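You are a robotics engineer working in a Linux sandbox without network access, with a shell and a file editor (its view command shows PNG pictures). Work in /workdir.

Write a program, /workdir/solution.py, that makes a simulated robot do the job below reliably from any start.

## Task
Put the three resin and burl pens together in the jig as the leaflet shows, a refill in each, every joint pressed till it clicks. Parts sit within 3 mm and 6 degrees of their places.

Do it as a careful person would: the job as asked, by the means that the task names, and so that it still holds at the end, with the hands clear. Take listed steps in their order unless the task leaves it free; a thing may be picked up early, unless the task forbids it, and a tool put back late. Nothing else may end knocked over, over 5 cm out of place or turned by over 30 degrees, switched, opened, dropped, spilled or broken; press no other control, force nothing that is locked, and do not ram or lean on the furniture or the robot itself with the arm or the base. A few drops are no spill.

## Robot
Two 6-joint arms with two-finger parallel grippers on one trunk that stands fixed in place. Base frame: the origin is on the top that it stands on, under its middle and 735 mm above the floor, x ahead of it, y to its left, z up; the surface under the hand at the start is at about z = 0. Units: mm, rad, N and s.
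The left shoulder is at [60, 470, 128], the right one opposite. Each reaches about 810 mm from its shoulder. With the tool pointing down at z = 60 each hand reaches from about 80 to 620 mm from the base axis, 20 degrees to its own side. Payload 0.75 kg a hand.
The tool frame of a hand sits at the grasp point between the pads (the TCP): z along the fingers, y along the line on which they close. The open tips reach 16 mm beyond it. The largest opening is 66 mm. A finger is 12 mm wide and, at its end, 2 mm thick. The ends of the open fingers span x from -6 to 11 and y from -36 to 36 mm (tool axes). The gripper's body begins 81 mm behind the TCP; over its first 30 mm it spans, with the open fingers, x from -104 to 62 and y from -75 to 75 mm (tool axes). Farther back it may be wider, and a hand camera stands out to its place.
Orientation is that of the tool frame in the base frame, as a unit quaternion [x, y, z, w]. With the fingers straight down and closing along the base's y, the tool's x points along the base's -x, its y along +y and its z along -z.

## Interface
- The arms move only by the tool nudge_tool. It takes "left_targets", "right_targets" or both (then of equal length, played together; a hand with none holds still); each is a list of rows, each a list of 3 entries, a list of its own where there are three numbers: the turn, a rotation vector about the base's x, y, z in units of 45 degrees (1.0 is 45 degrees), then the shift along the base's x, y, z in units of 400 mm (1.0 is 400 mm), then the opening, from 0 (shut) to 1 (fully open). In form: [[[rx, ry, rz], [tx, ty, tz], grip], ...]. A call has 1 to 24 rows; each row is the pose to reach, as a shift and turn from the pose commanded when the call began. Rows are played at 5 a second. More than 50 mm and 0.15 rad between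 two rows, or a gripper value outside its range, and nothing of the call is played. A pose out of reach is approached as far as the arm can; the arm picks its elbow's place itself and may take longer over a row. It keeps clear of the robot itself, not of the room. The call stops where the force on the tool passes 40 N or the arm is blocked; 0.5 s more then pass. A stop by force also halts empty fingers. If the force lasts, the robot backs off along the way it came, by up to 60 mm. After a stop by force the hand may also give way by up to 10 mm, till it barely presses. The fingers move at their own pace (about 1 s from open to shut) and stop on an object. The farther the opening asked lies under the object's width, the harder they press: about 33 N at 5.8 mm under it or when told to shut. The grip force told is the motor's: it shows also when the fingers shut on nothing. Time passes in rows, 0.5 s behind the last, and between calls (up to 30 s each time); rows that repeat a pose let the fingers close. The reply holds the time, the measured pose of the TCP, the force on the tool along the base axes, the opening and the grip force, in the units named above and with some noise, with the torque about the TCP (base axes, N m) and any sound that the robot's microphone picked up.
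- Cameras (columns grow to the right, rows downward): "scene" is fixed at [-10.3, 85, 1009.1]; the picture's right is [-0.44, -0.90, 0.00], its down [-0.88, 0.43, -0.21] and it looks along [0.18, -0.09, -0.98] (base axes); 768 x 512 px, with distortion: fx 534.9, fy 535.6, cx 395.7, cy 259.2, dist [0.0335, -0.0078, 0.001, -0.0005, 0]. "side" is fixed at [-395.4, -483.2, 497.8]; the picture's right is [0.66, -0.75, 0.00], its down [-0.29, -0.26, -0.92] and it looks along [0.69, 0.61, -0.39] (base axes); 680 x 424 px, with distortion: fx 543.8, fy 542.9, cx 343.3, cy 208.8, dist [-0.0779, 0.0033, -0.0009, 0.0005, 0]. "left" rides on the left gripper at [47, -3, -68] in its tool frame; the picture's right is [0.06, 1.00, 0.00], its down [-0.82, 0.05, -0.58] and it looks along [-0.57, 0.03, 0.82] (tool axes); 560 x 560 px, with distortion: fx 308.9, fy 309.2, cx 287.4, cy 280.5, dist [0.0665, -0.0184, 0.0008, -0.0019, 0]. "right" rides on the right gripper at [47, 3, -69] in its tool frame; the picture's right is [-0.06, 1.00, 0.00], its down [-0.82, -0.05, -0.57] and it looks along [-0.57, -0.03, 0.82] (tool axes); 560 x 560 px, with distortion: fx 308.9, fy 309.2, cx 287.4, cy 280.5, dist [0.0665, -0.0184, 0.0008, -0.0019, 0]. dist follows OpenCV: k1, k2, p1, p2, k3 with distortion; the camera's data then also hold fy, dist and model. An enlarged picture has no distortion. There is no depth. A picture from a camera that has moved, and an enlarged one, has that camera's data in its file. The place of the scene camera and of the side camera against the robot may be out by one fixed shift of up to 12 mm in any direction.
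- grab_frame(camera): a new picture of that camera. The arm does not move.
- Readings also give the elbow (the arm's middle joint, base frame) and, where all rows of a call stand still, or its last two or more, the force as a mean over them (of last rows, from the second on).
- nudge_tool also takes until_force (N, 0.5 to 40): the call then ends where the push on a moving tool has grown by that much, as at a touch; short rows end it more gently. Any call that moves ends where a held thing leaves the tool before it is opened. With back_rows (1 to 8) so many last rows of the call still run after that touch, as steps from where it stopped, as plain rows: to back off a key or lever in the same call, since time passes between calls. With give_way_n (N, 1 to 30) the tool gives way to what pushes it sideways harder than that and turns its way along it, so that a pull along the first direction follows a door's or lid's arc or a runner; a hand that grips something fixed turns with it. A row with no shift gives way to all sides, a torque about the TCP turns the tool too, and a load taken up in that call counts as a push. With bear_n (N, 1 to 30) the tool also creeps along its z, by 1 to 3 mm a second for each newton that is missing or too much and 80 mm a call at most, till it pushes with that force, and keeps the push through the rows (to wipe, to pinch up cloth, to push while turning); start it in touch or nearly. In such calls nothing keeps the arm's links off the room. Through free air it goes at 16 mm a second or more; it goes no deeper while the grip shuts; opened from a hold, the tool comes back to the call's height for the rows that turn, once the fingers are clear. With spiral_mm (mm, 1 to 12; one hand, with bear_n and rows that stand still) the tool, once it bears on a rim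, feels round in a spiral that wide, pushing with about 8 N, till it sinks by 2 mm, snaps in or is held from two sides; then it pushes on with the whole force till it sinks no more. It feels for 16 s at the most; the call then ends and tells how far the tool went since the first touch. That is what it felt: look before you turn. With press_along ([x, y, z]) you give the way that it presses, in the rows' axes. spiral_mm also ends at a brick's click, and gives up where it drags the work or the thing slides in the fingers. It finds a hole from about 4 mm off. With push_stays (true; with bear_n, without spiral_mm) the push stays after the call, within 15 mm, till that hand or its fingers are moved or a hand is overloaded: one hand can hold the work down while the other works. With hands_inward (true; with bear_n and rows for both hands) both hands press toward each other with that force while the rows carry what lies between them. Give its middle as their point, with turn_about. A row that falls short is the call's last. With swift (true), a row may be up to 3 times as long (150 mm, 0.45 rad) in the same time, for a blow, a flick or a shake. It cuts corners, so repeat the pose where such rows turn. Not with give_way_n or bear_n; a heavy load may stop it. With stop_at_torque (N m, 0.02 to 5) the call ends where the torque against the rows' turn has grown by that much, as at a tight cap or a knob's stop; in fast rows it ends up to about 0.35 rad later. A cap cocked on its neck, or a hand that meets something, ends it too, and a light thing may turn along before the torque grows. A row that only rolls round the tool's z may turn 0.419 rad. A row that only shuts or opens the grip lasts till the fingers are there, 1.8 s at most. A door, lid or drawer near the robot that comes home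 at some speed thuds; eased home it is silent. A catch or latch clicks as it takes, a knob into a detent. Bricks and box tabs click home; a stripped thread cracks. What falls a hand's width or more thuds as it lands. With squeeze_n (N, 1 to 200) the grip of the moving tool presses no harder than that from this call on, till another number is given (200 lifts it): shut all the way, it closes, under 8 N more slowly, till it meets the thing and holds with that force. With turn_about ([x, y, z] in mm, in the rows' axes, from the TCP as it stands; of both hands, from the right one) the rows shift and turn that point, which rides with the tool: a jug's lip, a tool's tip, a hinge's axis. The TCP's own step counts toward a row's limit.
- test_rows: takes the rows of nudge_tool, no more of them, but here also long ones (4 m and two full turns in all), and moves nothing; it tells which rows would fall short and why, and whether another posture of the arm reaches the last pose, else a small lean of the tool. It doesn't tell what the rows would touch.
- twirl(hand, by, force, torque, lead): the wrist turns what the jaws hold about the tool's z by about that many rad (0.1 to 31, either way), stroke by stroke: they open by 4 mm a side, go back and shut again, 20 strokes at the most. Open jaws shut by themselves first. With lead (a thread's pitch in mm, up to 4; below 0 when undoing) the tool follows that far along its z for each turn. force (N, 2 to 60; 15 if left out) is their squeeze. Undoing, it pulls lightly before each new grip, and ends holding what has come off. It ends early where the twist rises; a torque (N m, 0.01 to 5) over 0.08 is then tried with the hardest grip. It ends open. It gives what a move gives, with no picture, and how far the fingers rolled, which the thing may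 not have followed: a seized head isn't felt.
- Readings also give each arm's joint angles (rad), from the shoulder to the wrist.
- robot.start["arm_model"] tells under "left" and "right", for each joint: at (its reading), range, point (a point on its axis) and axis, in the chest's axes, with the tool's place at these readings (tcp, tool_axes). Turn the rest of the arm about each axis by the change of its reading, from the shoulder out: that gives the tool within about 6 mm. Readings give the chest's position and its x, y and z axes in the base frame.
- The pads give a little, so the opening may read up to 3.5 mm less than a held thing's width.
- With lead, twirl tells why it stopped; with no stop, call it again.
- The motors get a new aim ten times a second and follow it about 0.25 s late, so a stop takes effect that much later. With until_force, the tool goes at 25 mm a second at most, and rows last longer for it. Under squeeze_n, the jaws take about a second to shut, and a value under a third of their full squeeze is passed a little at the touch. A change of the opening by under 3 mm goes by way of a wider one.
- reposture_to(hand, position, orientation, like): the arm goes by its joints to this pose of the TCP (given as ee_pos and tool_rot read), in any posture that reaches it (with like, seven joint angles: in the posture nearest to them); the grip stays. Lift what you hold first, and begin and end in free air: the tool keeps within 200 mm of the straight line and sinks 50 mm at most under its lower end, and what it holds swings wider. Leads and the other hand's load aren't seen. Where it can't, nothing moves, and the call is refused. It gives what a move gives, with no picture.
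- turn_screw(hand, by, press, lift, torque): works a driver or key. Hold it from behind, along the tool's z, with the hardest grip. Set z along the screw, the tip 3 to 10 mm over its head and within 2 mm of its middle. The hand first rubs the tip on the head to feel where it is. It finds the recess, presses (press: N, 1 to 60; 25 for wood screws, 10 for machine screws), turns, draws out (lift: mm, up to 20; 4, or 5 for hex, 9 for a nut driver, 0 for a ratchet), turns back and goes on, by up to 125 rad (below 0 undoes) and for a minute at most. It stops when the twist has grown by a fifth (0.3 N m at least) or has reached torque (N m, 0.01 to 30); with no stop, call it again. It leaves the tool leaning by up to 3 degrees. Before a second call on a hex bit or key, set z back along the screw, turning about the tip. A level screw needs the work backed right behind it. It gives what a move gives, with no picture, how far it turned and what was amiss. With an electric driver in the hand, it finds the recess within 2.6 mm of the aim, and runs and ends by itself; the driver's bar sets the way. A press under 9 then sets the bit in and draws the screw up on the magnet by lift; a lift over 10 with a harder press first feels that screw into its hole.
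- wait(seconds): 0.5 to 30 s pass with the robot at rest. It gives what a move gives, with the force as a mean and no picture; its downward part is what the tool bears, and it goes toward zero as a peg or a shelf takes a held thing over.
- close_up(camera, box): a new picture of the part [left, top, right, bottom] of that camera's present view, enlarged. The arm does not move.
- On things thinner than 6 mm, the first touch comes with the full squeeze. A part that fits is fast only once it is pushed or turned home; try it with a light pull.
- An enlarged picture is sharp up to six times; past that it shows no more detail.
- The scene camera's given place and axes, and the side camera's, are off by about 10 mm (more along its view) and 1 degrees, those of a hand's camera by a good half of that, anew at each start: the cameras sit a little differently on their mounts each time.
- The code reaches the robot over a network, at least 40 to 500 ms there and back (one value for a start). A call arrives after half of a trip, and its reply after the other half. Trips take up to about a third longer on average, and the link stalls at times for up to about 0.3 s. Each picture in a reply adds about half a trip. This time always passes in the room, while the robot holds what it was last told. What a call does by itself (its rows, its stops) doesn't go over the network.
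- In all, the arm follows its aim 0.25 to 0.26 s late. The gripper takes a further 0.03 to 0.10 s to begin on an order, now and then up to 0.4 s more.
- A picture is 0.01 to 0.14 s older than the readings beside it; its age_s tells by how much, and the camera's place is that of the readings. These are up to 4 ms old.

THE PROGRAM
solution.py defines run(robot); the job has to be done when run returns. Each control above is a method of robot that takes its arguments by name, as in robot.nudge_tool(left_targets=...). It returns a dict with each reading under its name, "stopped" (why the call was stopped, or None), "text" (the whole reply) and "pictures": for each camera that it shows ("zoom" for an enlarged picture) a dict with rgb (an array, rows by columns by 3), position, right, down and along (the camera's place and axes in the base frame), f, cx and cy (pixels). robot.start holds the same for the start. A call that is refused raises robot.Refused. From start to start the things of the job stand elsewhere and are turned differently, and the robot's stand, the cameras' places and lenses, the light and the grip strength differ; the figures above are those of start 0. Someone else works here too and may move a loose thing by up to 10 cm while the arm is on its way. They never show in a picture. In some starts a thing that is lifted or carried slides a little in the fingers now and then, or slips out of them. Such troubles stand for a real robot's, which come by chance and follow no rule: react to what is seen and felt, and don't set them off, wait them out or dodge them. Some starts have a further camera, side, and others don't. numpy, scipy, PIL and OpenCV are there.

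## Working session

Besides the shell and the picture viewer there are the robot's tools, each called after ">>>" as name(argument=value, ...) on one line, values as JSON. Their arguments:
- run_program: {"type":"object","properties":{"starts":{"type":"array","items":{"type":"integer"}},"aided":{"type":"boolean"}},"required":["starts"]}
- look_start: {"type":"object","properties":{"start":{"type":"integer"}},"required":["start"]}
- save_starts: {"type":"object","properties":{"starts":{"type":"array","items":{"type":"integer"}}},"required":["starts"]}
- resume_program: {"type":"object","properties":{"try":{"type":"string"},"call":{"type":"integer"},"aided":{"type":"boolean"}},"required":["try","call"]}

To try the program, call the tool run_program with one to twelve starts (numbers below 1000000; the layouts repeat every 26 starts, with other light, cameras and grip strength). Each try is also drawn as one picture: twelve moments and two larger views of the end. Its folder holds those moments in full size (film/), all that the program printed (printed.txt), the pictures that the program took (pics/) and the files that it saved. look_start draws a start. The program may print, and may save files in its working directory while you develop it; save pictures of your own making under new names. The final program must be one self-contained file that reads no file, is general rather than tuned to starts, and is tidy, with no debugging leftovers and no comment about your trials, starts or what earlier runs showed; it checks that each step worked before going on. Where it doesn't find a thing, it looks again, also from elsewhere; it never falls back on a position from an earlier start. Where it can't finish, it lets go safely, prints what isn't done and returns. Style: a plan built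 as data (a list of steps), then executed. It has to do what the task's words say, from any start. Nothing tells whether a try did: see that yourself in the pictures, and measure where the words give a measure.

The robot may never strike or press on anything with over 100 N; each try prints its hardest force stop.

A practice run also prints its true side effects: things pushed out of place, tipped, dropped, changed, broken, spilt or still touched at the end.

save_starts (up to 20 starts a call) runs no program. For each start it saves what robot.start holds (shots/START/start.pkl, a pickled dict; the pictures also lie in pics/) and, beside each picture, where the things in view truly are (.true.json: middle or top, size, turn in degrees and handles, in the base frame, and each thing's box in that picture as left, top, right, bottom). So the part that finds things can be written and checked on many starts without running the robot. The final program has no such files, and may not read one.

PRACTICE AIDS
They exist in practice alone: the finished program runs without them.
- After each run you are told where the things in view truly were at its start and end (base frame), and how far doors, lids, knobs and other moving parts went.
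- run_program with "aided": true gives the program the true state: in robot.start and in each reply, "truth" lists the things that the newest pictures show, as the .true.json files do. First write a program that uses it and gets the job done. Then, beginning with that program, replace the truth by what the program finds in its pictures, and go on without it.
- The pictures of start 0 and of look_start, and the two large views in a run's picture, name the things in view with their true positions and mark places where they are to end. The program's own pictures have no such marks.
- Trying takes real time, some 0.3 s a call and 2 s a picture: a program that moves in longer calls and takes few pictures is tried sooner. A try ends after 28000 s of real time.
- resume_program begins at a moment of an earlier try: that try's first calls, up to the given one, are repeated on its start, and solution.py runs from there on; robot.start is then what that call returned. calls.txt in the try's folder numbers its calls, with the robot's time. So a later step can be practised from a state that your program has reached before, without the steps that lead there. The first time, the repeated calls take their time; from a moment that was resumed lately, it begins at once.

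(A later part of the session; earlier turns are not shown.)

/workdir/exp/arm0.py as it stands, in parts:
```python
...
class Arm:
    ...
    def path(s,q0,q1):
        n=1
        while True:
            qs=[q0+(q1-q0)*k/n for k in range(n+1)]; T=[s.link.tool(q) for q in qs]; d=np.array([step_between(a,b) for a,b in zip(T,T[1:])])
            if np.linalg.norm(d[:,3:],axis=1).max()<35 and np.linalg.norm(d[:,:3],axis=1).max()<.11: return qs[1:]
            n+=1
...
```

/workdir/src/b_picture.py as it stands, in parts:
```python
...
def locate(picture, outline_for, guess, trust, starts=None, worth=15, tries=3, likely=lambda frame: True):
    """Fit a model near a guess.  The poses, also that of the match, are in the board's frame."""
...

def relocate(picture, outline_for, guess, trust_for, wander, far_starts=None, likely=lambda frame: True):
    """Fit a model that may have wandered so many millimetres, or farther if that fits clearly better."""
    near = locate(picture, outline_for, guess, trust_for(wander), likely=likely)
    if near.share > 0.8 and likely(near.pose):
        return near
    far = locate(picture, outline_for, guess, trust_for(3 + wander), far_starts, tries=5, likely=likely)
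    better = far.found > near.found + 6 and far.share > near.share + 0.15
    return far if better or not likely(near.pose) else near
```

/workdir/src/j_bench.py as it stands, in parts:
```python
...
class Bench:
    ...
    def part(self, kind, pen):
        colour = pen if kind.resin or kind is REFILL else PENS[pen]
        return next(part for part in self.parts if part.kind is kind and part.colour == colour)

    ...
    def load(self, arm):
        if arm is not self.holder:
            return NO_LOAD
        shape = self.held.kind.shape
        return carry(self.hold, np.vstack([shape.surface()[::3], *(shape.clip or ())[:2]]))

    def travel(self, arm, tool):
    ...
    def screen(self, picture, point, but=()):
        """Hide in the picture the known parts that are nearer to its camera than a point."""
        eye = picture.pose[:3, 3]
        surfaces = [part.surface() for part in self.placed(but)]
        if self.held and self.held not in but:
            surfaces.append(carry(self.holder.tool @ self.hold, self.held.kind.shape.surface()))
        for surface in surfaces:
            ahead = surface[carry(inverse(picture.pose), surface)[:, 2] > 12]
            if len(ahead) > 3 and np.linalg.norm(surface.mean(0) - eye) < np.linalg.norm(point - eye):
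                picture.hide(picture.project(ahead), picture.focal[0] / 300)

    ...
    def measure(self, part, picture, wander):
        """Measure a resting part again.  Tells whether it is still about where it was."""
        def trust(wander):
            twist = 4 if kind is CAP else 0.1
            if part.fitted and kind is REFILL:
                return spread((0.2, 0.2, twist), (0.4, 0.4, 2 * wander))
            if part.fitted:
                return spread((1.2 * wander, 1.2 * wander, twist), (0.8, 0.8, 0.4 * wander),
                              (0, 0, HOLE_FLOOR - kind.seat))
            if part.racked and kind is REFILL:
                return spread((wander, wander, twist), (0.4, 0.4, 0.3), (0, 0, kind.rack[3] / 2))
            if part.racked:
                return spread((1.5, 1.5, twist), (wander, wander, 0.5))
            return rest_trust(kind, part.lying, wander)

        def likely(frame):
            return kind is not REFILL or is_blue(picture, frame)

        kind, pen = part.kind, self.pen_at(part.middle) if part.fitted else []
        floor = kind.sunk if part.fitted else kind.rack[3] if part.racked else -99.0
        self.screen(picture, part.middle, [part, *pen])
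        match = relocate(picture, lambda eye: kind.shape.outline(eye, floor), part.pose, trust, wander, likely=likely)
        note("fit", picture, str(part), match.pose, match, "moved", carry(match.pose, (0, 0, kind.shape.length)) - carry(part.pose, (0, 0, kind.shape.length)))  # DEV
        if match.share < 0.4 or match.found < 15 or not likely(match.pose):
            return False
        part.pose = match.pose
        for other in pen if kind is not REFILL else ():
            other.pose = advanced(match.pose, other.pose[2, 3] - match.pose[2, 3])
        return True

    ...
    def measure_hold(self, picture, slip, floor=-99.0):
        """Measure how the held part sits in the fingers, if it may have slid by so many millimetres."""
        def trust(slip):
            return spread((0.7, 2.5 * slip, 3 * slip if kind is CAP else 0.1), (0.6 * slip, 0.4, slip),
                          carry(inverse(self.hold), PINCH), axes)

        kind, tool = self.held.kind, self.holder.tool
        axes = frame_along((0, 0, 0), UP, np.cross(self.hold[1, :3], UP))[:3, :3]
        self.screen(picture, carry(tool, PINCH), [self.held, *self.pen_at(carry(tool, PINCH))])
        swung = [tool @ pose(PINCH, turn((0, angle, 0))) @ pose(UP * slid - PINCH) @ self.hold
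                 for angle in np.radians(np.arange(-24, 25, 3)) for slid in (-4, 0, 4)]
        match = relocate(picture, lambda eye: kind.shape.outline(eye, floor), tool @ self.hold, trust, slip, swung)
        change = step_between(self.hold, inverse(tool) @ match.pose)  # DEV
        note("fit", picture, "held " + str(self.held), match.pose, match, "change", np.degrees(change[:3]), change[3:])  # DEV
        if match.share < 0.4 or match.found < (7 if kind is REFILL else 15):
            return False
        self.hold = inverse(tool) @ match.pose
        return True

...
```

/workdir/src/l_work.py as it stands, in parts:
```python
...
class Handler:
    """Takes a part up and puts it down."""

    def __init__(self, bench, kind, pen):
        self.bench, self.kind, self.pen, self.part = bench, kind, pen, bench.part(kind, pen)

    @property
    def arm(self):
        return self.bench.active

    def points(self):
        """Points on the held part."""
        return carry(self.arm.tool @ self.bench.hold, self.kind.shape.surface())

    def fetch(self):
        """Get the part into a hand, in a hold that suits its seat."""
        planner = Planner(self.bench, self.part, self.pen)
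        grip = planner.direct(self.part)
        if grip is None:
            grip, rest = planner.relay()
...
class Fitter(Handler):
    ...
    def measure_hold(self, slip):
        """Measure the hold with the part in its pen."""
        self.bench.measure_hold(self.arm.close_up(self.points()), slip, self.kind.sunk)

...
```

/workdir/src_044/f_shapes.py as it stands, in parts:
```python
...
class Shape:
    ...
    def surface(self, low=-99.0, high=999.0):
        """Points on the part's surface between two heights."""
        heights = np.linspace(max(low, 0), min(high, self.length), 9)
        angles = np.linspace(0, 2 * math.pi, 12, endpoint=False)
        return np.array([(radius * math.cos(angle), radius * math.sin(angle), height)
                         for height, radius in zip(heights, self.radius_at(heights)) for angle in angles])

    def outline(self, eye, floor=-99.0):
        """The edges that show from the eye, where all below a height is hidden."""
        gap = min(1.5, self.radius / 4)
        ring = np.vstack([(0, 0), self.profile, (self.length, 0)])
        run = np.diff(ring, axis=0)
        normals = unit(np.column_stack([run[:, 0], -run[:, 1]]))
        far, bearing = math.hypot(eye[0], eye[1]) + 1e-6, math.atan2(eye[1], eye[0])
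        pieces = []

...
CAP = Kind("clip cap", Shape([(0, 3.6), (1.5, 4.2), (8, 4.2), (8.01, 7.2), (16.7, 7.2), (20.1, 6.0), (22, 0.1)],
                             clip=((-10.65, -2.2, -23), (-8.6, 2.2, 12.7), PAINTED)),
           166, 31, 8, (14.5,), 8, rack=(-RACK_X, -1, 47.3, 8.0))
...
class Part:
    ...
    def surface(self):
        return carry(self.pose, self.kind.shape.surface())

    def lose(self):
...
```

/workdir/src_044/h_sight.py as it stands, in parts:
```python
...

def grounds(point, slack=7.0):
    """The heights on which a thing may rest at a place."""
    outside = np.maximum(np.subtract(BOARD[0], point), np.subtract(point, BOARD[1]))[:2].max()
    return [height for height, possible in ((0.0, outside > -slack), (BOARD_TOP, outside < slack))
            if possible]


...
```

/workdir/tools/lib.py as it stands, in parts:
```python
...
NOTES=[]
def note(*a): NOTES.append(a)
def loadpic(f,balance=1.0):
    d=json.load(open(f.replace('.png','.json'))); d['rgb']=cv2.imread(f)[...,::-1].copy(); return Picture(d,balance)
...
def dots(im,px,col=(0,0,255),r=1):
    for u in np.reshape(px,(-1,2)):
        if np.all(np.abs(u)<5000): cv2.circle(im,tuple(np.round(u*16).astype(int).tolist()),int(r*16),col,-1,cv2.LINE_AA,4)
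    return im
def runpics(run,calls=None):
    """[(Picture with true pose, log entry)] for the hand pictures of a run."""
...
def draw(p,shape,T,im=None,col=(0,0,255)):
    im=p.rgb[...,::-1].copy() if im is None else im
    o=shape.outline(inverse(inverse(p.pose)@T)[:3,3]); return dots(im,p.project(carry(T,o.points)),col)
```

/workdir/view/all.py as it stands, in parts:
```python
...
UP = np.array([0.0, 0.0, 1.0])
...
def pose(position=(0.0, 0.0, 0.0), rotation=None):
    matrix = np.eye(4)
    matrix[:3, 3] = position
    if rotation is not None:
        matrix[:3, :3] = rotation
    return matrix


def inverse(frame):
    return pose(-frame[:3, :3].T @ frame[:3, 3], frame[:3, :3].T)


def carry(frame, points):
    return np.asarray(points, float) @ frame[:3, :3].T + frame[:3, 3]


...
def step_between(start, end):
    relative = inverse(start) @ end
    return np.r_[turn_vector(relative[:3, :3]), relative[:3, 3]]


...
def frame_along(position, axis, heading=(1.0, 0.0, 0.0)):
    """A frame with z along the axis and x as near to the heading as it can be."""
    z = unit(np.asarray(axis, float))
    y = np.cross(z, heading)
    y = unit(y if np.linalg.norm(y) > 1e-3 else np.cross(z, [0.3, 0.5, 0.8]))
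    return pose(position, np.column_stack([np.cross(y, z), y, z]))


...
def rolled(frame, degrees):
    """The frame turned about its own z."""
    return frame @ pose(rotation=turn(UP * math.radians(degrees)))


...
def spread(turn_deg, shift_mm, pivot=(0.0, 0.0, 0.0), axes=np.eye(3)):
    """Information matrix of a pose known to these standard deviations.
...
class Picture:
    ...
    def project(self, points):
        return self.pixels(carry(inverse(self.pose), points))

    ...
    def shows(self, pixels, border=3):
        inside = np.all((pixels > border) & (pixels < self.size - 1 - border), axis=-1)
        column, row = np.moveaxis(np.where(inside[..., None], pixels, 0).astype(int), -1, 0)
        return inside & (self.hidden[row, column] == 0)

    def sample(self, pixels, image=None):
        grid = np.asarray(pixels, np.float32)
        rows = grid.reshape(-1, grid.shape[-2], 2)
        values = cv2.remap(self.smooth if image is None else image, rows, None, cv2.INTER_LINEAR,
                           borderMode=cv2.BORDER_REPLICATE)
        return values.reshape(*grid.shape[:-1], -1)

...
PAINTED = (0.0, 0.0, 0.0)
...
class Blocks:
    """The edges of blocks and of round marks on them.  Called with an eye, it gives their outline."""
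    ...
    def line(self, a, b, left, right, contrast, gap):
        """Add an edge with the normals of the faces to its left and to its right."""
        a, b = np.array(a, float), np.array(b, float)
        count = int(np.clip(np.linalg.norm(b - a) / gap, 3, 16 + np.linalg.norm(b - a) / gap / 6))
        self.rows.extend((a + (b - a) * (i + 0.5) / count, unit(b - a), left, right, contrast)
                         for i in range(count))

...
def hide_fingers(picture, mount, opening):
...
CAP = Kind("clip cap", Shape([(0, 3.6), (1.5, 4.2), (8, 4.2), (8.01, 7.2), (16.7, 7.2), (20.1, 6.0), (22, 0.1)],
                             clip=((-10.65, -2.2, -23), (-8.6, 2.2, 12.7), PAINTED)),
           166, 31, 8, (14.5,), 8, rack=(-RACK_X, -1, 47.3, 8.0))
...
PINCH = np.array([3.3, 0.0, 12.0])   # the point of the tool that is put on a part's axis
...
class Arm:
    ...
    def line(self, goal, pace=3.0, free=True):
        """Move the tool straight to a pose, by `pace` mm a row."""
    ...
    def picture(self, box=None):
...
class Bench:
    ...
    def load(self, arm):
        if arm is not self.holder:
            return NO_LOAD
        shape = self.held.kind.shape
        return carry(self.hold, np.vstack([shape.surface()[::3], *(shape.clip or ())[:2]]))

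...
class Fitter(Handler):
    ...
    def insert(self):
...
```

View /workdir/view/m.png

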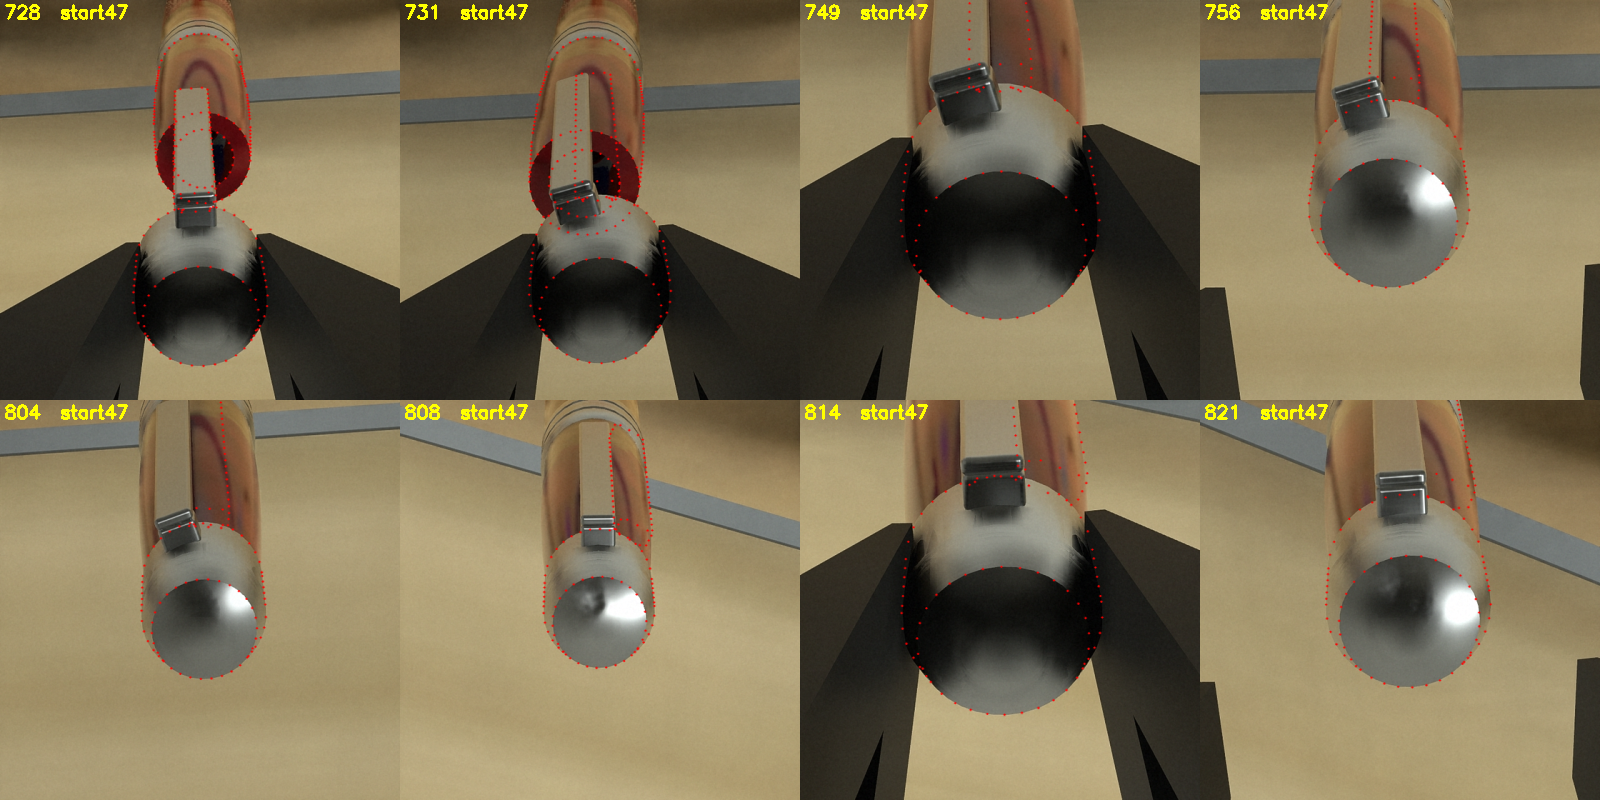

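```bash
cd /workdir && cat > tools/capset.py <<'E'
import sys; sys.path.insert(0,'/workdir/tools')
from lib import *
out=[]
for d in sorted(glob.glob('/workdir/runs/049_start*')+glob.glob('/workdir/runs/044_start*')+glob.glob('/workdir/runs/04[678]_start*')):
    run=os.path.basename(d); log=pickle.load(open(d+'/log.pkl','rb'))
    calls={e['call'] for e in log if e['kind']=='pic' and any('cap' in n for n,_ in e['fits'])}
    if not calls: continue
    for p,e in runpics(run,calls):
        for n,T in e['fits']:
            if 'cap' in n: out.append(dict(run=run,call=e['call'],file=p.file,name=n,T=T,e={k:e[k] for k in ('pose','mount','width','balance','tool')}))
pickle.dump(out,open('/workdir/view/capset.pkl','wb')); print(len(out))
E
python3 tools/capset.py
cat >> tools/lib.py <<'E'
def picof(s):
    e=s['e']; p=loadpic(s['file'],e['balance']); p.pose=e['pose']; hide_fingers(p,e['mount'],e['width']); return p
def grid(ims,cols,size=400,f='/workdir/view/m.png',labels=None):
    ims=[cv2.resize(i,(size,size),interpolation=cv2.INTER_AREA) for i in ims]
    for i,l in zip(ims,labels or []): cv2.putText(i,l,(3,14),0,.45,(0,255,255),1,cv2.LINE_AA)
    ims+=[ims[0]*0]*(-len(ims)%cols); cv2.imwrite(f,np.vstack([np.hstack(ims[i:i+cols]) for i in range(0,len(ims),cols)]))
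E
cat > tools/t10.py <<'E'
import sys; sys.path.insert(0,'/workdir/tools')
from lib import *
S=pickle.load(open('/workdir/view/capset.pkl','rb'))
pick=[s for s in S if (s['run'],s['call']) in [('049_start47',728),('046_start16',807),('046_start16',786),('048_start16',1101),('046_start16',825),('046_start16',1003)]]
ims=[]
for s in pick:
    p=picof(s); T=s['T']; im=p.rgb[...,::-1].copy()
    c=p.project(carry(T,(-8,0,11))); k=p.focal[0]/np.linalg.norm(p.pose[:3,3]-T[:3,3]); r=9*k
    M=np.array([[250/r,0,250-c[0]*250/r],[0,250/r,250-c[1]*250/r]]); im=cv2.warpAffine(im,M,(500,500),flags=cv2.INTER_CUBIC)
    for col,B in (((0,0,255),Blocks([CAP.shape.clip],gap=.7)),((0,255,0),Blocks([((-8.6,-2.2,9.5),(-6.9,2.2,12.2),PAINTED)],gap=.7))):
        o=B(inverse(inverse(p.pose)@T)[:3,3]); dots(im,p.project(carry(T,o.points))@M[:,:2].T+M[:,2],col,1.2)
    ims.append(im)
grid(ims,3,500)
E
python3 tools/t10.py
```

```text
798
```

View /workdir/view/m.png

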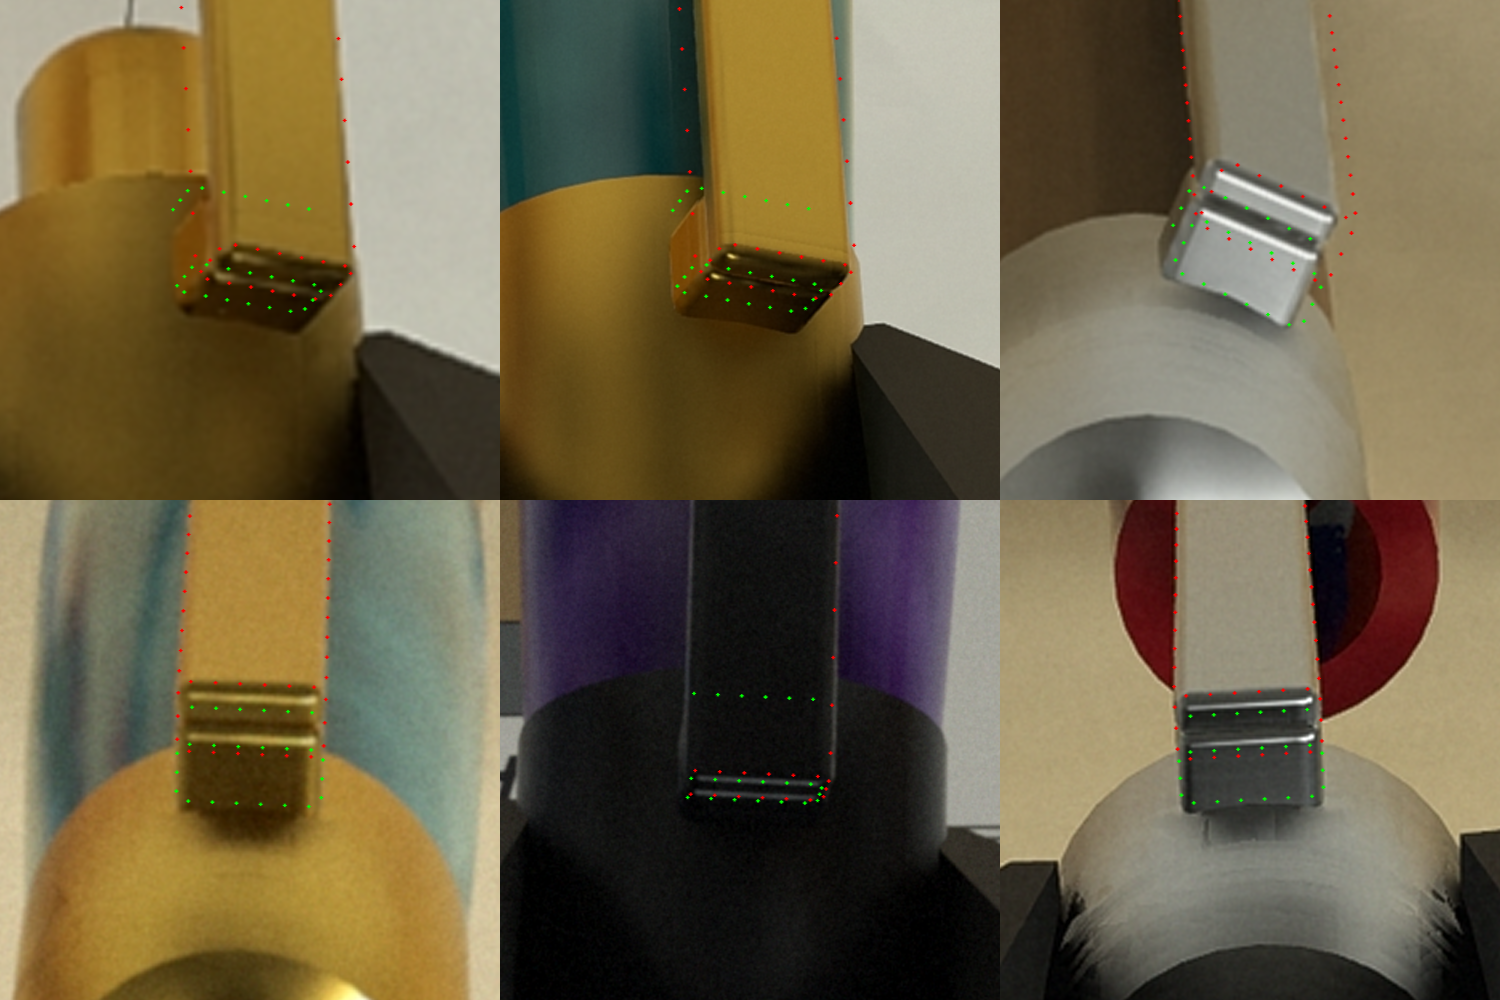

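```bash
cd /workdir && python3 - <<'E'
import sys; sys.path.insert(0,'tools'); from ed import *
sub('src/f_shapes.py','(-8.6, 2.2, 12.7)','(-9.5, 2.2, 12.7)')
sub('src/h_sight.py','''def grounds(''','''def clip_twist(picture, frame):
    """By how many degrees a cap is turned against a pose, as told by the lines across its clip's top."""
    def ridges(across):
        lines = np.array([picture.project(carry(rolled(frame, twist), ridge + (0, across, 0))) for twist in twists])
        changes = np.abs(np.diff(np.log(picture.sample(lines).mean(-1) + 10), axis=1))
        return changes.sum(1) * picture.shows(lines).all(1)

    eye = carry(inverse(frame), picture.pose[:3, 3])
    twists = np.arange(-76, 77, 2) + math.degrees(math.atan2(-eye[1], -eye[0]))
    ridge = np.vstack([np.linspace((-10.65, 0, 11.6), (-10.65, 0, 12.7), 8), np.linspace((-10.5, 0, 12.8), (-8, 0, 12.8), 18)])
    score = np.min([ridges(across) for across in (-1.4, -0.5, 0.5, 1.4)], axis=0) - 0.25 * (ridges(-3.2) + ridges(3.2))
    score = cv2.GaussianBlur(score[None], (0, 0), 1.5)[0]
    return twists[score.argmax()], score


def grounds(''')
E
cat > tools/t11.py <<'E'
import sys; sys.path.insert(0,'/workdir/tools')
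from lib import *
S=pickle.load(open('/workdir/view/capset.pkl','rb')); R=[]
for s in S:
    p=picof(s); t,sc=clip_twist(p,s['T']); far=np.abs(np.arange(len(sc))-sc.argmax())>7
    s['t'],s['top'],s['second']=t,sc.max(),sc[far].max(); R.append((t,sc.max(),sc[far].max()))
R=np.array(R); print(np.histogram(R[:,0],[-180,-30,-10,-5,-3,3,5,10,30,180])[0]); print(np.percentile(R[:,1],[0,1,5,25,50]),np.percentile(R[:,1]-R[:,2],[0,1,5,25,50]))
bad=[s for s in S if abs(s['t'])>8]
for s in bad: print(s['run'],s['call'],s['name'],round(s['t']),round(s['top'],2),round(s['second'],2))
pickle.dump(S,open('/workdir/view/capset2.pkl','wb'))
E
python3 tools/t11.py | head -70
```

```text
[  2  25   1   9 713  18  13  12   5]
[0.19 0.79 1.26 1.78 2.2 ] [0.01 0.15 0.52 1.34 1.88]
044_start10 691 held silver clip cap -16 1.59 1.08
044_start16 781 held gold clip cap 71 2.66 1.55
044_start16 786 held gold clip cap 71 2.44 1.45
044_start16 791 held gold clip cap 73 2.13 1.54
044_start16 796 held gold clip cap 71 2.15 1.34
044_start2 703 held silver clip cap -24 2.12 2.09
044_start2 706 held silver clip cap 28 1.76 0.02
044_start2 711 held silver clip cap 28 1.76 0.98
044_start2 717 held silver clip cap -26 1.68 1.63
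044_start2 719 held silver clip cap -33 2.55 1.86
044_start2 732 held silver clip cap -16 1.54 1.2
044_start2 741 held silver clip cap -22 1.63 1.35
044_start2 744 held silver clip cap -20 1.42 1.4
044_start2 770 held black clip cap -22 3.77 1.3
044_start2 773 held black clip cap -25 3.63 0.69
044_start2 776 held black clip cap -24 3.4 0.5
044_start2 778 held black clip cap -26 3.45 0.2
044_start2 781 held black clip cap -28 3.1 0.63
044_start2 784 held black clip cap -28 3.09 0.39
044_start2 793 held black clip cap -26 4.36 0.44
044_start2 796 black clip cap -25 3.49 0.34
044_start2 806 black clip cap -26 2.6 0.37
044_start5 861 gold clip cap 12 2.29 0.17
044_start5 893 held silver clip cap -15 1.27 0.38
044_start5 903 held silver clip cap -17 1.35 0.88
044_start5 983 held black clip cap -16 2.13 1.86
044_start5 986 held black clip cap -12 1.91 1.8
044_start6 742 held silver clip cap -15 1.4 1.04
044_start7 828 held gold clip cap 8 1.61 0.12
044_start7 932 held black clip cap -10 2.08 1.39
044_start8 631 held gold clip cap -25 1.76 1.52
044_start8 675 held silver clip cap -31 1.84 1.69
046_start16 946 black clip cap 39 0.41 0.2
049_start45 782 held silver clip cap -25 1.84 1.25
049_start47 721 held silver clip cap 27 1.61 1.36
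049_start47 731 held silver clip cap 15 1.81 0.97
049_start47 749 held silver clip cap 16 1.96 0.32
049_start47 756 silver clip cap 19 2.05 0.2
049_start47 771 held black clip cap -22 2.28 1.71
049_start47 804 silver clip cap 22 2.03 0.33
049_start47 808 silver clip cap 27 2.3 0.17
049_start47 810 silver clip cap 26 1.95 0.16
049_start47 814 held silver clip cap 27 1.73 0.27
049_start47 821 silver clip cap 23 2.41 0.39
049_start48 629 held gold clip cap -10 1.94 1.14
```

```bash
cd /workdir && cat > tools/t12.py <<'E'
import sys; sys.path.insert(0,'/workdir/tools')
from lib import *
S=pickle.load(open('/workdir/view/capset2.pkl','rb'))
want=[(a.split(':')[0],int(a.split(':')[1])) for a in sys.argv[1:]]
pick=[s for s in S if (s['run'].replace('_start','/'),s['call']) in want]
ims=[]
for s in pick:
    p=picof(s); im=draw(p,CAP.shape,s['T']); T=s.get('new',rolled(s['T'],s['t'])); draw(p,CAP.shape,T,im,(0,255,0)); ims.append(im)
grid(ims,4,400,labels=[f"{s['run']} {s['call']} {s['t']:.0f}" for s in pick])
E
python3 tools/t12.py 044/10:691 044/16:786 044/2:706 044/2:719 044/2:770 044/2:806 044/5:861 044/5:893 044/5:983 044/8:631 046/16:946 049/47:771; grep -A1 "^start 2:" -r runs/044_start2/*.txt | head -3 | cut -c1-300
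```

```text
(no output)
```

View /workdir/view/m.png

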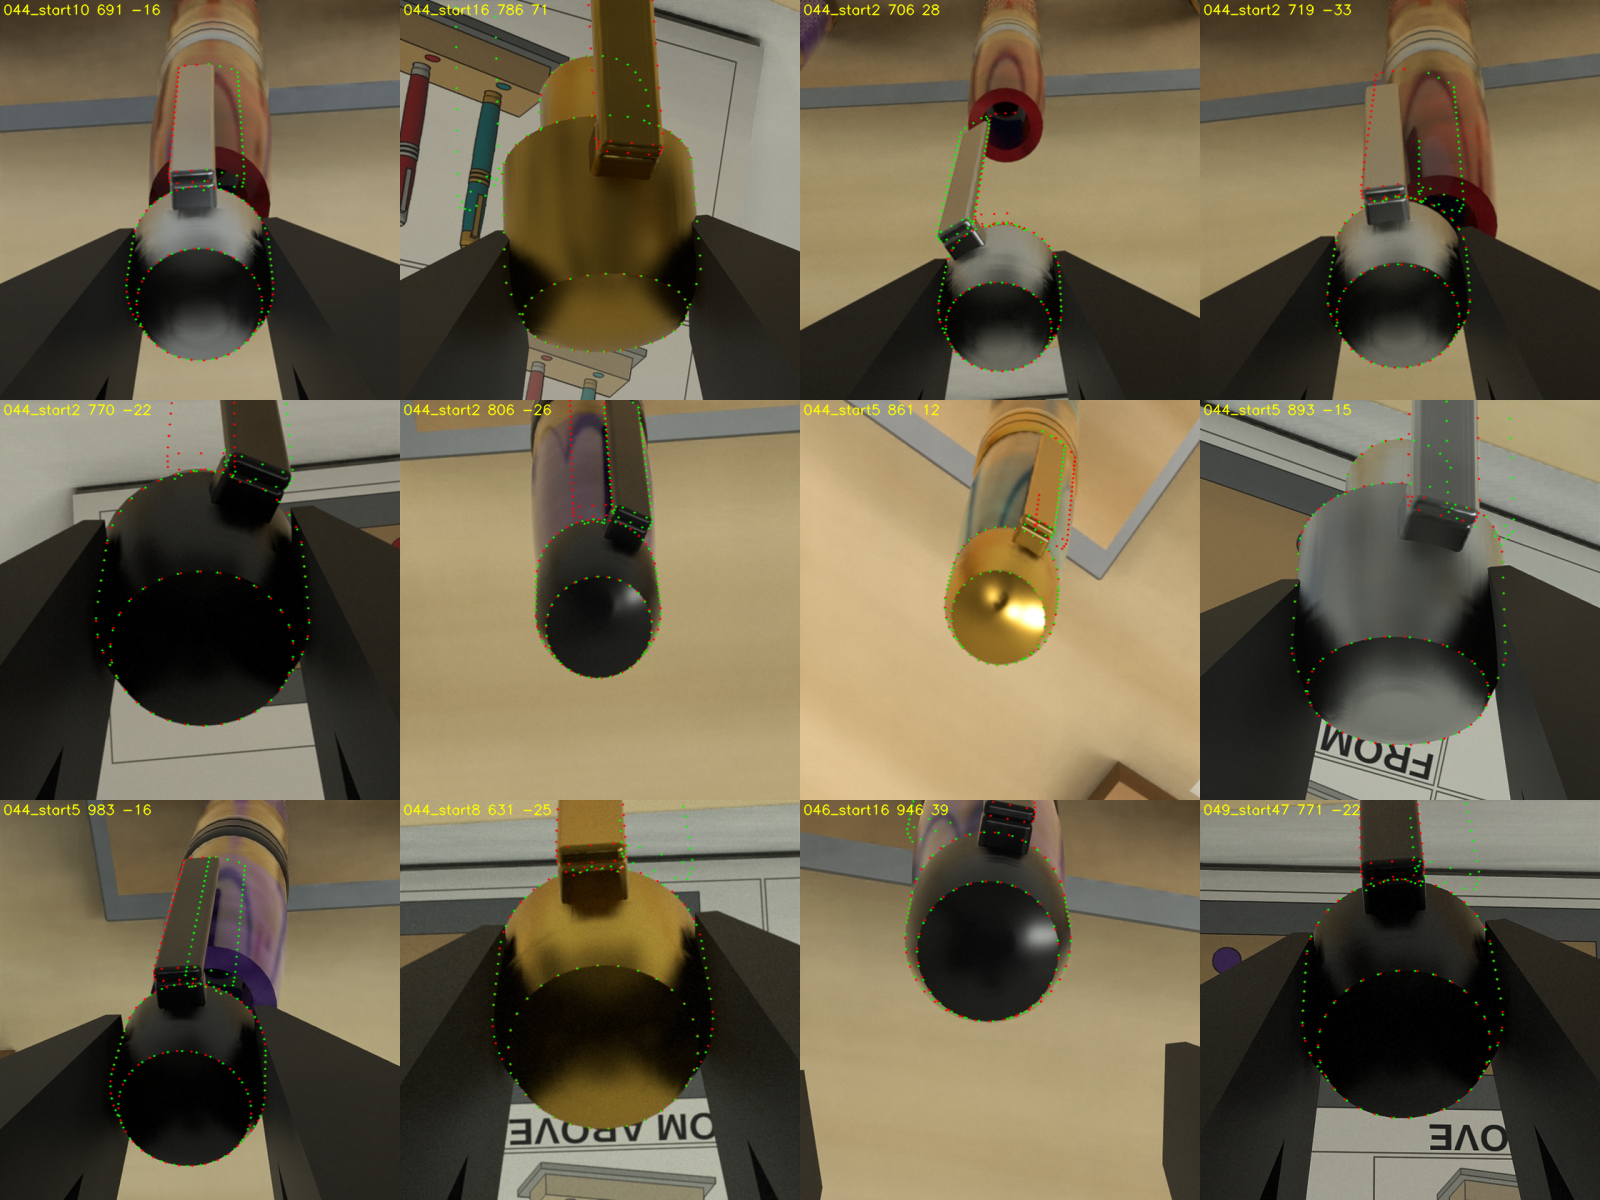

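```bash
cd /workdir && python3 - <<'E'
import sys; sys.path.insert(0,'tools'); from ed import *
cut('src/h_sight.py','def clip_twist(','def grounds(','''def clip_twist(picture, frame):
    """By how many degrees a cap is turned against a pose.

    The clip is a plain strip between two edges, with lines across its top.
    """
    def changes(line, along):
        """How much the colour changes along a line, for each twist and for copies of the line."""
        points = np.asarray(line) + np.asarray(along)[:, None]
        pixels = picture.project(np.array([carry(rolled(frame, twist), points) for twist in twists]))
        steps = np.diff(np.log(picture.sample(pixels) + 10), axis=2)
        return np.ma.array(np.abs(steps).mean(-1).sum(-1), mask=~picture.shows(pixels).all(-1))

    def across(start, end):
        return changes(np.linspace((face, start, 0), (face, end, 0), 6), UP * np.arange(foot + 1, top - 1, 2)[:, None])

    def ridges(*offsets):
        return changes(ridge, np.outer(offsets, (0, 1, 0))).filled(0)

    (face, _, foot), (_, half, top), _ = CAP.shape.clip
    eye = carry(inverse(frame), picture.pose[:3, 3])
    twists = np.arange(-70, 71, 2) + math.degrees(math.atan2(-eye[1], -eye[0]))
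    ridge = np.vstack([np.linspace((face, 0, top - 1.1), (face, 0, top), 8), np.linspace((face, 0, top), (-8, 0, top), 18)])
    lines = ridges(-1.4, -0.5, 0.5, 1.4).min(1) - 0.5 * ridges(-3.2, 3.2).mean(1)
    plain = np.minimum(across(-1.4, 1.4), 0.4).mean(1).filled(0.2)
    left, right = (np.minimum(across(side - 0.5, side + 0.5), 0.3).mean(1).filled(0) for side in (-half, half))
    return twists, np.array([lines, plain, left, right])


''')
E
cat > tools/t11.py <<'E'
import sys; sys.path.insert(0,'/workdir/tools')
from lib import *
S=pickle.load(open('/workdir/view/capset.pkl','rb'))
for s in S:
    p=picof(s); s['tw'],s['F']=clip_twist(p,s['T'])
pickle.dump(S,open('/workdir/view/capset2.pkl','wb'))
E
time python3 tools/t11.py
cat > tools/t13.py <<'E'
import pickle,numpy as np,cv2,itertools
S=pickle.load(open('/workdir/view/capset2.pkl','rb'))
def truth(s):
    r,c=s['run'],s['call']
    if r=='044_start2' and c in(706,711): return 28
    if r=='044_start2' and 770<=c<=806 and 'black' in s['name']: return -25
    if r=='044_start5' and c==861: return 12
    if r=='049_start47' and 731<=c<=821 and 'silver' in s['name']: return 15 if c<750 else 23
    return 0
def pick(s,a,b,c,cap,prior):
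    l,p,e1,e2=s['F']; sc=a*np.minimum(l,cap)-b*p+c*np.minimum(e1,e2)+.5*(e1+e2)-prior*np.minimum(np.abs(s['tw']),30)/30
    sc=cv2.GaussianBlur(sc[None],(0,0),1.0)[0]; far=np.abs(np.arange(len(sc))-sc.argmax())>6
    return s['tw'][sc.argmax()],sc.max()-sc[far].max()
R=[]
for P in itertools.product((.1,.2,.4),(0,.5,1,2),(0,1,2),(1,1.5,2.5),(0,)):
    o=np.array([pick(s,*P) for s in S]); bad=np.abs(o[:,0]-[truth(s) for s in S])>9
    R.append((bad.sum(),-np.percentile(o[~bad,1],2)/(P[0]*P[3]+.3*P[2]+.3),P))
for r in sorted(R)[:8]: print(r)
P=sorted(R)[0][2]
for s in S:
    s['t'],m=pick(s,*P)
    if abs(s['t']-truth(s))>8: print(s['run'],s['call'],s['name'],round(s['t']),truth(s),round(m,2))
pickle.dump(S,open('/workdir/view/capset2.pkl','wb'))
E
python3 tools/t13.py
```

```text
(np.int64(3), np.float64(-0.3409245729312546), (0.4, 2, 2, 1.5, 0))
(np.int64(3), np.float64(-0.3266115253848628), (0.2, 2, 1, 1.5, 0))
(np.int64(3), np.float64(-0.32139234759192903), (0.4, 2, 1, 1, 0))
(np.int64(3), np.float64(-0.3037833125855086), (0.2, 1, 1, 1.5, 0))
(np.int64(3), np.float64(-0.30131217330105653), (0.2, 2, 1, 1, 0))
(np.int64(3), np.float64(-0.3009141204929409), (0.4, 2, 2, 1, 0))
(np.int64(3), np.float64(-0.29961489151555165), (0.2, 2, 2, 1.5, 0))
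(np.int64(3), np.float64(-0.2972897608083642), (0.1, 2, 1, 2.5, 0))
044_start12 862 black clip cap 8 0 0.97
044_start2 703 held silver clip cap 26 0 0.21
044_start2 717 held silver clip cap -24 0 0.33
046_start16 946 black clip cap 55 0 0.09
real	0m27.622s
user	0m26.083s
sys	0m0.319s
```

```bash
cd /workdir && python3 - <<'E'
import sys; sys.path.insert(0,'tools'); from ed import *
sub('src/h_sight.py','''    return twists, np.array([lines, plain, left, right])
''','''    score = 0.4 * np.minimum(lines, 1.5) - 2 * plain + 2 * np.minimum(left, right) + (left + right) / 2
    score = cv2.GaussianBlur(score[None], (0, 0), 1.0)[0]
    best = twists[score.argmax()]
    note("clip", round(best), round(score.max(), 2), round(score[np.abs(twists) < 5].max(initial=0), 2))  # DEV
    return best if abs(best) > 6 and score.max() > score[np.abs(twists) < 5].max(initial=0.2) + 0.35 else 0.0
''','''    """By how many degrees a cap is turned against a pose.
''','''    """By how many degrees a cap is clearly turned against a pose; 0 if it is not.
''')
sub('src/f_shapes.py','''    def outline(self, eye, floor=-99.0):''','''    @property
    def hull(self):
        """Points on the whole part, with its clip."""
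        return np.vstack([self.surface(), *(product(*zip(*self.clip[:2])) if self.clip else ())])

    def outline(self, eye, floor=-99.0):''',
'''        return carry(self.pose, self.kind.shape.surface())
''','''        return carry(self.pose, self.kind.shape.hull)
''')
sub('src/l_work.py','''self.arm.tool @ self.bench.hold, self.kind.shape.surface())''','''self.arm.tool @ self.bench.hold, self.kind.shape.hull)''')
sub('src/j_bench.py','''        shape = self.held.kind.shape
        return carry(self.hold, np.vstack([shape.surface()[::3], *(shape.clip or ())[:2]]))
''','''        return carry(self.hold, self.held.kind.shape.hull[::3])
''',
'''carry(self.holder.tool @ self.hold, self.held.kind.shape.surface())''','''carry(self.holder.tool @ self.hold, self.held.kind.shape.hull)''',
'''        def trust(wander):
            twist = 4''','''        def trust(_, wander):
            twist = 4''',
'''relocate(picture, lambda eye: kind.shape.outline(eye, floor), part.pose, trust, wander, likely=likely)''',
'''match_part(picture, kind, floor, part.pose, trust, wander, likely=likely)''',
'''        def trust(slip):
            return spread((0.7, 2.5 * slip, 3 * slip if kind is CAP else 0.1), (0.6 * slip, 0.4, slip),
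                          carry(inverse(self.hold), PINCH), axes)

        kind, tool = self.held.kind, self.holder.tool
        axes = frame_along((0, 0, 0), UP, np.cross(self.hold[1, :3], UP))[:3, :3]
''','''        def trust(frame, slip):
            hold = inverse(tool) @ frame
            axes = frame_along((0, 0, 0), UP, np.cross(hold[1, :3], UP))[:3, :3]
            return spread((0.7, 2.5 * slip, 3 * slip if kind is CAP else 0.1), (0.6 * slip, 0.4, slip),
                          carry(inverse(hold), PINCH), axes)

        kind, tool = self.held.kind, self.holder.tool
''',
'''relocate(picture, lambda eye: kind.shape.outline(eye, floor), tool @ self.hold, trust, slip, swung)''',
'''match_part(picture, kind, floor, tool @ self.hold, trust, slip, swung)''')
cut('src/b_picture.py','def relocate(',None,'')
sub('src/h_sight.py','''def grounds(''','''def match_part(picture, kind, floor, guess, trust_for, wander, far_starts=(), likely=lambda frame: True):
    """Fit a part that may have wandered so many millimetres, or farther if that fits clearly better.

    What lies below the height `floor` of the part is hidden.
    """
    def outline(eye):
        return kind.shape.outline(eye, floor)

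    def fitted(twist):
        frame, starts = rolled(guess, twist), [rolled(start, twist) for start in far_starts]
        near = locate(picture, outline, frame, trust_for(frame, wander), likely=likely)
        if near.share > 0.8 and likely(near.pose):
            return near
        far = locate(picture, outline, frame, trust_for(frame, 3 + wander), starts, tries=5, likely=likely)
        better = far.found > near.found + 6 and far.share > near.share + 0.15
        return far if better or not likely(near.pose) else near

    match = fitted(0)
    twist = clip_twist(picture, match.pose) if kind is CAP else 0
    return fitted(twist + math.degrees(step_between(guess, match.pose)[2])) if twist else match


def grounds(''')
E
tail -5 src/b_picture.py | cat -A | tail -4
cat > tools/t14.py <<'E'
import sys; sys.path.insert(0,'/workdir/tools')
from lib import *
def fake(tool,hold,kind):
    b=object.__new__(Bench); b.parts=[]; b.held=Part(kind,'x'); b.hold=hold
    class A: pass
    b.holder=A(); b.holder.tool=tool; return b
S=pickle.load(open('/workdir/view/capset2.pkl','rb')); R=[]
for s in S:
    p=picof(s); T=s['T']; tool=s['e']['tool']; b=fake(tool,inverse(tool)@T,CAP); NOTES.clear()
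    if 'held' in s['name']:
        ok=b.measure_hold(p,1.0,CAP.sunk if T[2,3]<167 else -99); N=tool@b.hold
    else:
        b.held=None; part=Part(CAP,'x',T,racked=T[2,3]<100,fitted=T[2,3]>100); b.parts=[part]; ok=b.measure(part,p,1.5); N=part.pose
    m=NOTES[-1][4]; s['new']=N; s['t']=math.degrees(step_between(T,N)[2]); R.append((m.share,s['t'],NOTES[0][2]))
    if not ok or abs(s['t'])>4.5: print(s['run'],s['call'],s['name'],ok,round(s['t']),f'{m.found}/{m.expected}',NOTES[0][1:])
R=np.array(R); print(np.percentile(R[:,0],[0,1,5,25,50]),np.percentile(R[:,1],[5,25,50,75,95]),np.percentile(R[:,2],[0,1,5,25,50]))
pickle.dump(S,open('/workdir/view/capset2.pkl','wb'))
E
time python3 tools/t14.py
```

```text
    match.pose = picture.pose @ match.pose$
    return match$
$
$
044_start12 862 black clip cap True 7 82/91 (9, np.float64(1.25), np.float64(0.86))
044_start12 895 black clip cap True -6 77/88 (-1, np.float64(1.23), np.float64(1.23))
044_start2 703 held silver clip cap True 29 53/66 (27, np.float64(0.92), np.float64(0.0))
044_start2 706 held silver clip cap True 30 83/98 (27, np.float64(1.04), np.float64(0.0))
044_start2 711 held silver clip cap True 29 74/98 (27, np.float64(0.93), np.float64(0.0))
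044_start2 770 held black clip cap True -23 46/65 (-23, np.float64(1.08), np.float64(0.0))
044_start2 773 held black clip cap True -23 60/82 (-21, np.float64(0.92), np.float64(0.0))
044_start2 776 held black clip cap True -25 66/88 (-23, np.float64(1.08), np.float64(0.01))
044_start2 778 held black clip cap True -25 61/85 (-24, np.float64(0.98), np.float64(0.0))
044_start2 781 held black clip cap True -27 68/90 (-26, np.float64(1.0), np.float64(0.07))
044_start2 784 held black clip cap True -27 76/88 (-25, np.float64(1.01), np.float64(0.0))
044_start2 793 held black clip cap True -26 48/61 (-26, np.float64(1.16), np.float64(0.0))
044_start2 796 black clip cap True -25 87/93 (-24, np.float64(1.19), np.float64(0.0))
044_start2 806 black clip cap True -26 98/122 (-26, np.float64(1.16), np.float64(0.0))
044_start5 861 gold clip cap True 11 80/104 (14, np.float32(1.09), np.float32(0.0))
049_start47 731 held silver clip cap True 15 61/66 (0, np.float64(1.24), np.float64(1.24))
049_start47 734 held silver clip cap True 15 64/69 (1, np.float64(1.12), np.float64(1.12))
049_start47 740 held silver clip cap True 16 65/69 (2, np.float64(1.0), np.float64(1.0))
049_start47 749 held silver clip cap True 16 48/49 (19, np.float64(1.27), np.float64(0.0))
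049_start47 756 silver clip cap True 19 87/98 (18, np.float64(1.07), np.float64(0.0))
049_start47 804 silver clip cap True 23 97/100 (23, np.float64(1.15), np.float64(0.0))
049_start47 808 silver clip cap True 28 117/125 (26, np.float32(1.17), np.float32(0.0))
049_start47 810 silver clip cap True 27 105/112 (26, np.float64(1.17), np.float64(0.0))
049_start47 814 held silver clip cap True 26 53/54 (27, np.float64(1.17), np.float64(0.01))
049_start47 821 silver clip cap True 25 93/108 (25, np.float64(1.24), np.float64(0.0))
[0.56 0.72 0.76 0.84 0.89] [-0.75 -0.14 -0.    0.06  1.95] [0.12 0.66 0.88 1.09 1.17]
real	2m51.709s
user	2m46.371s
sys	0m0.419s
```

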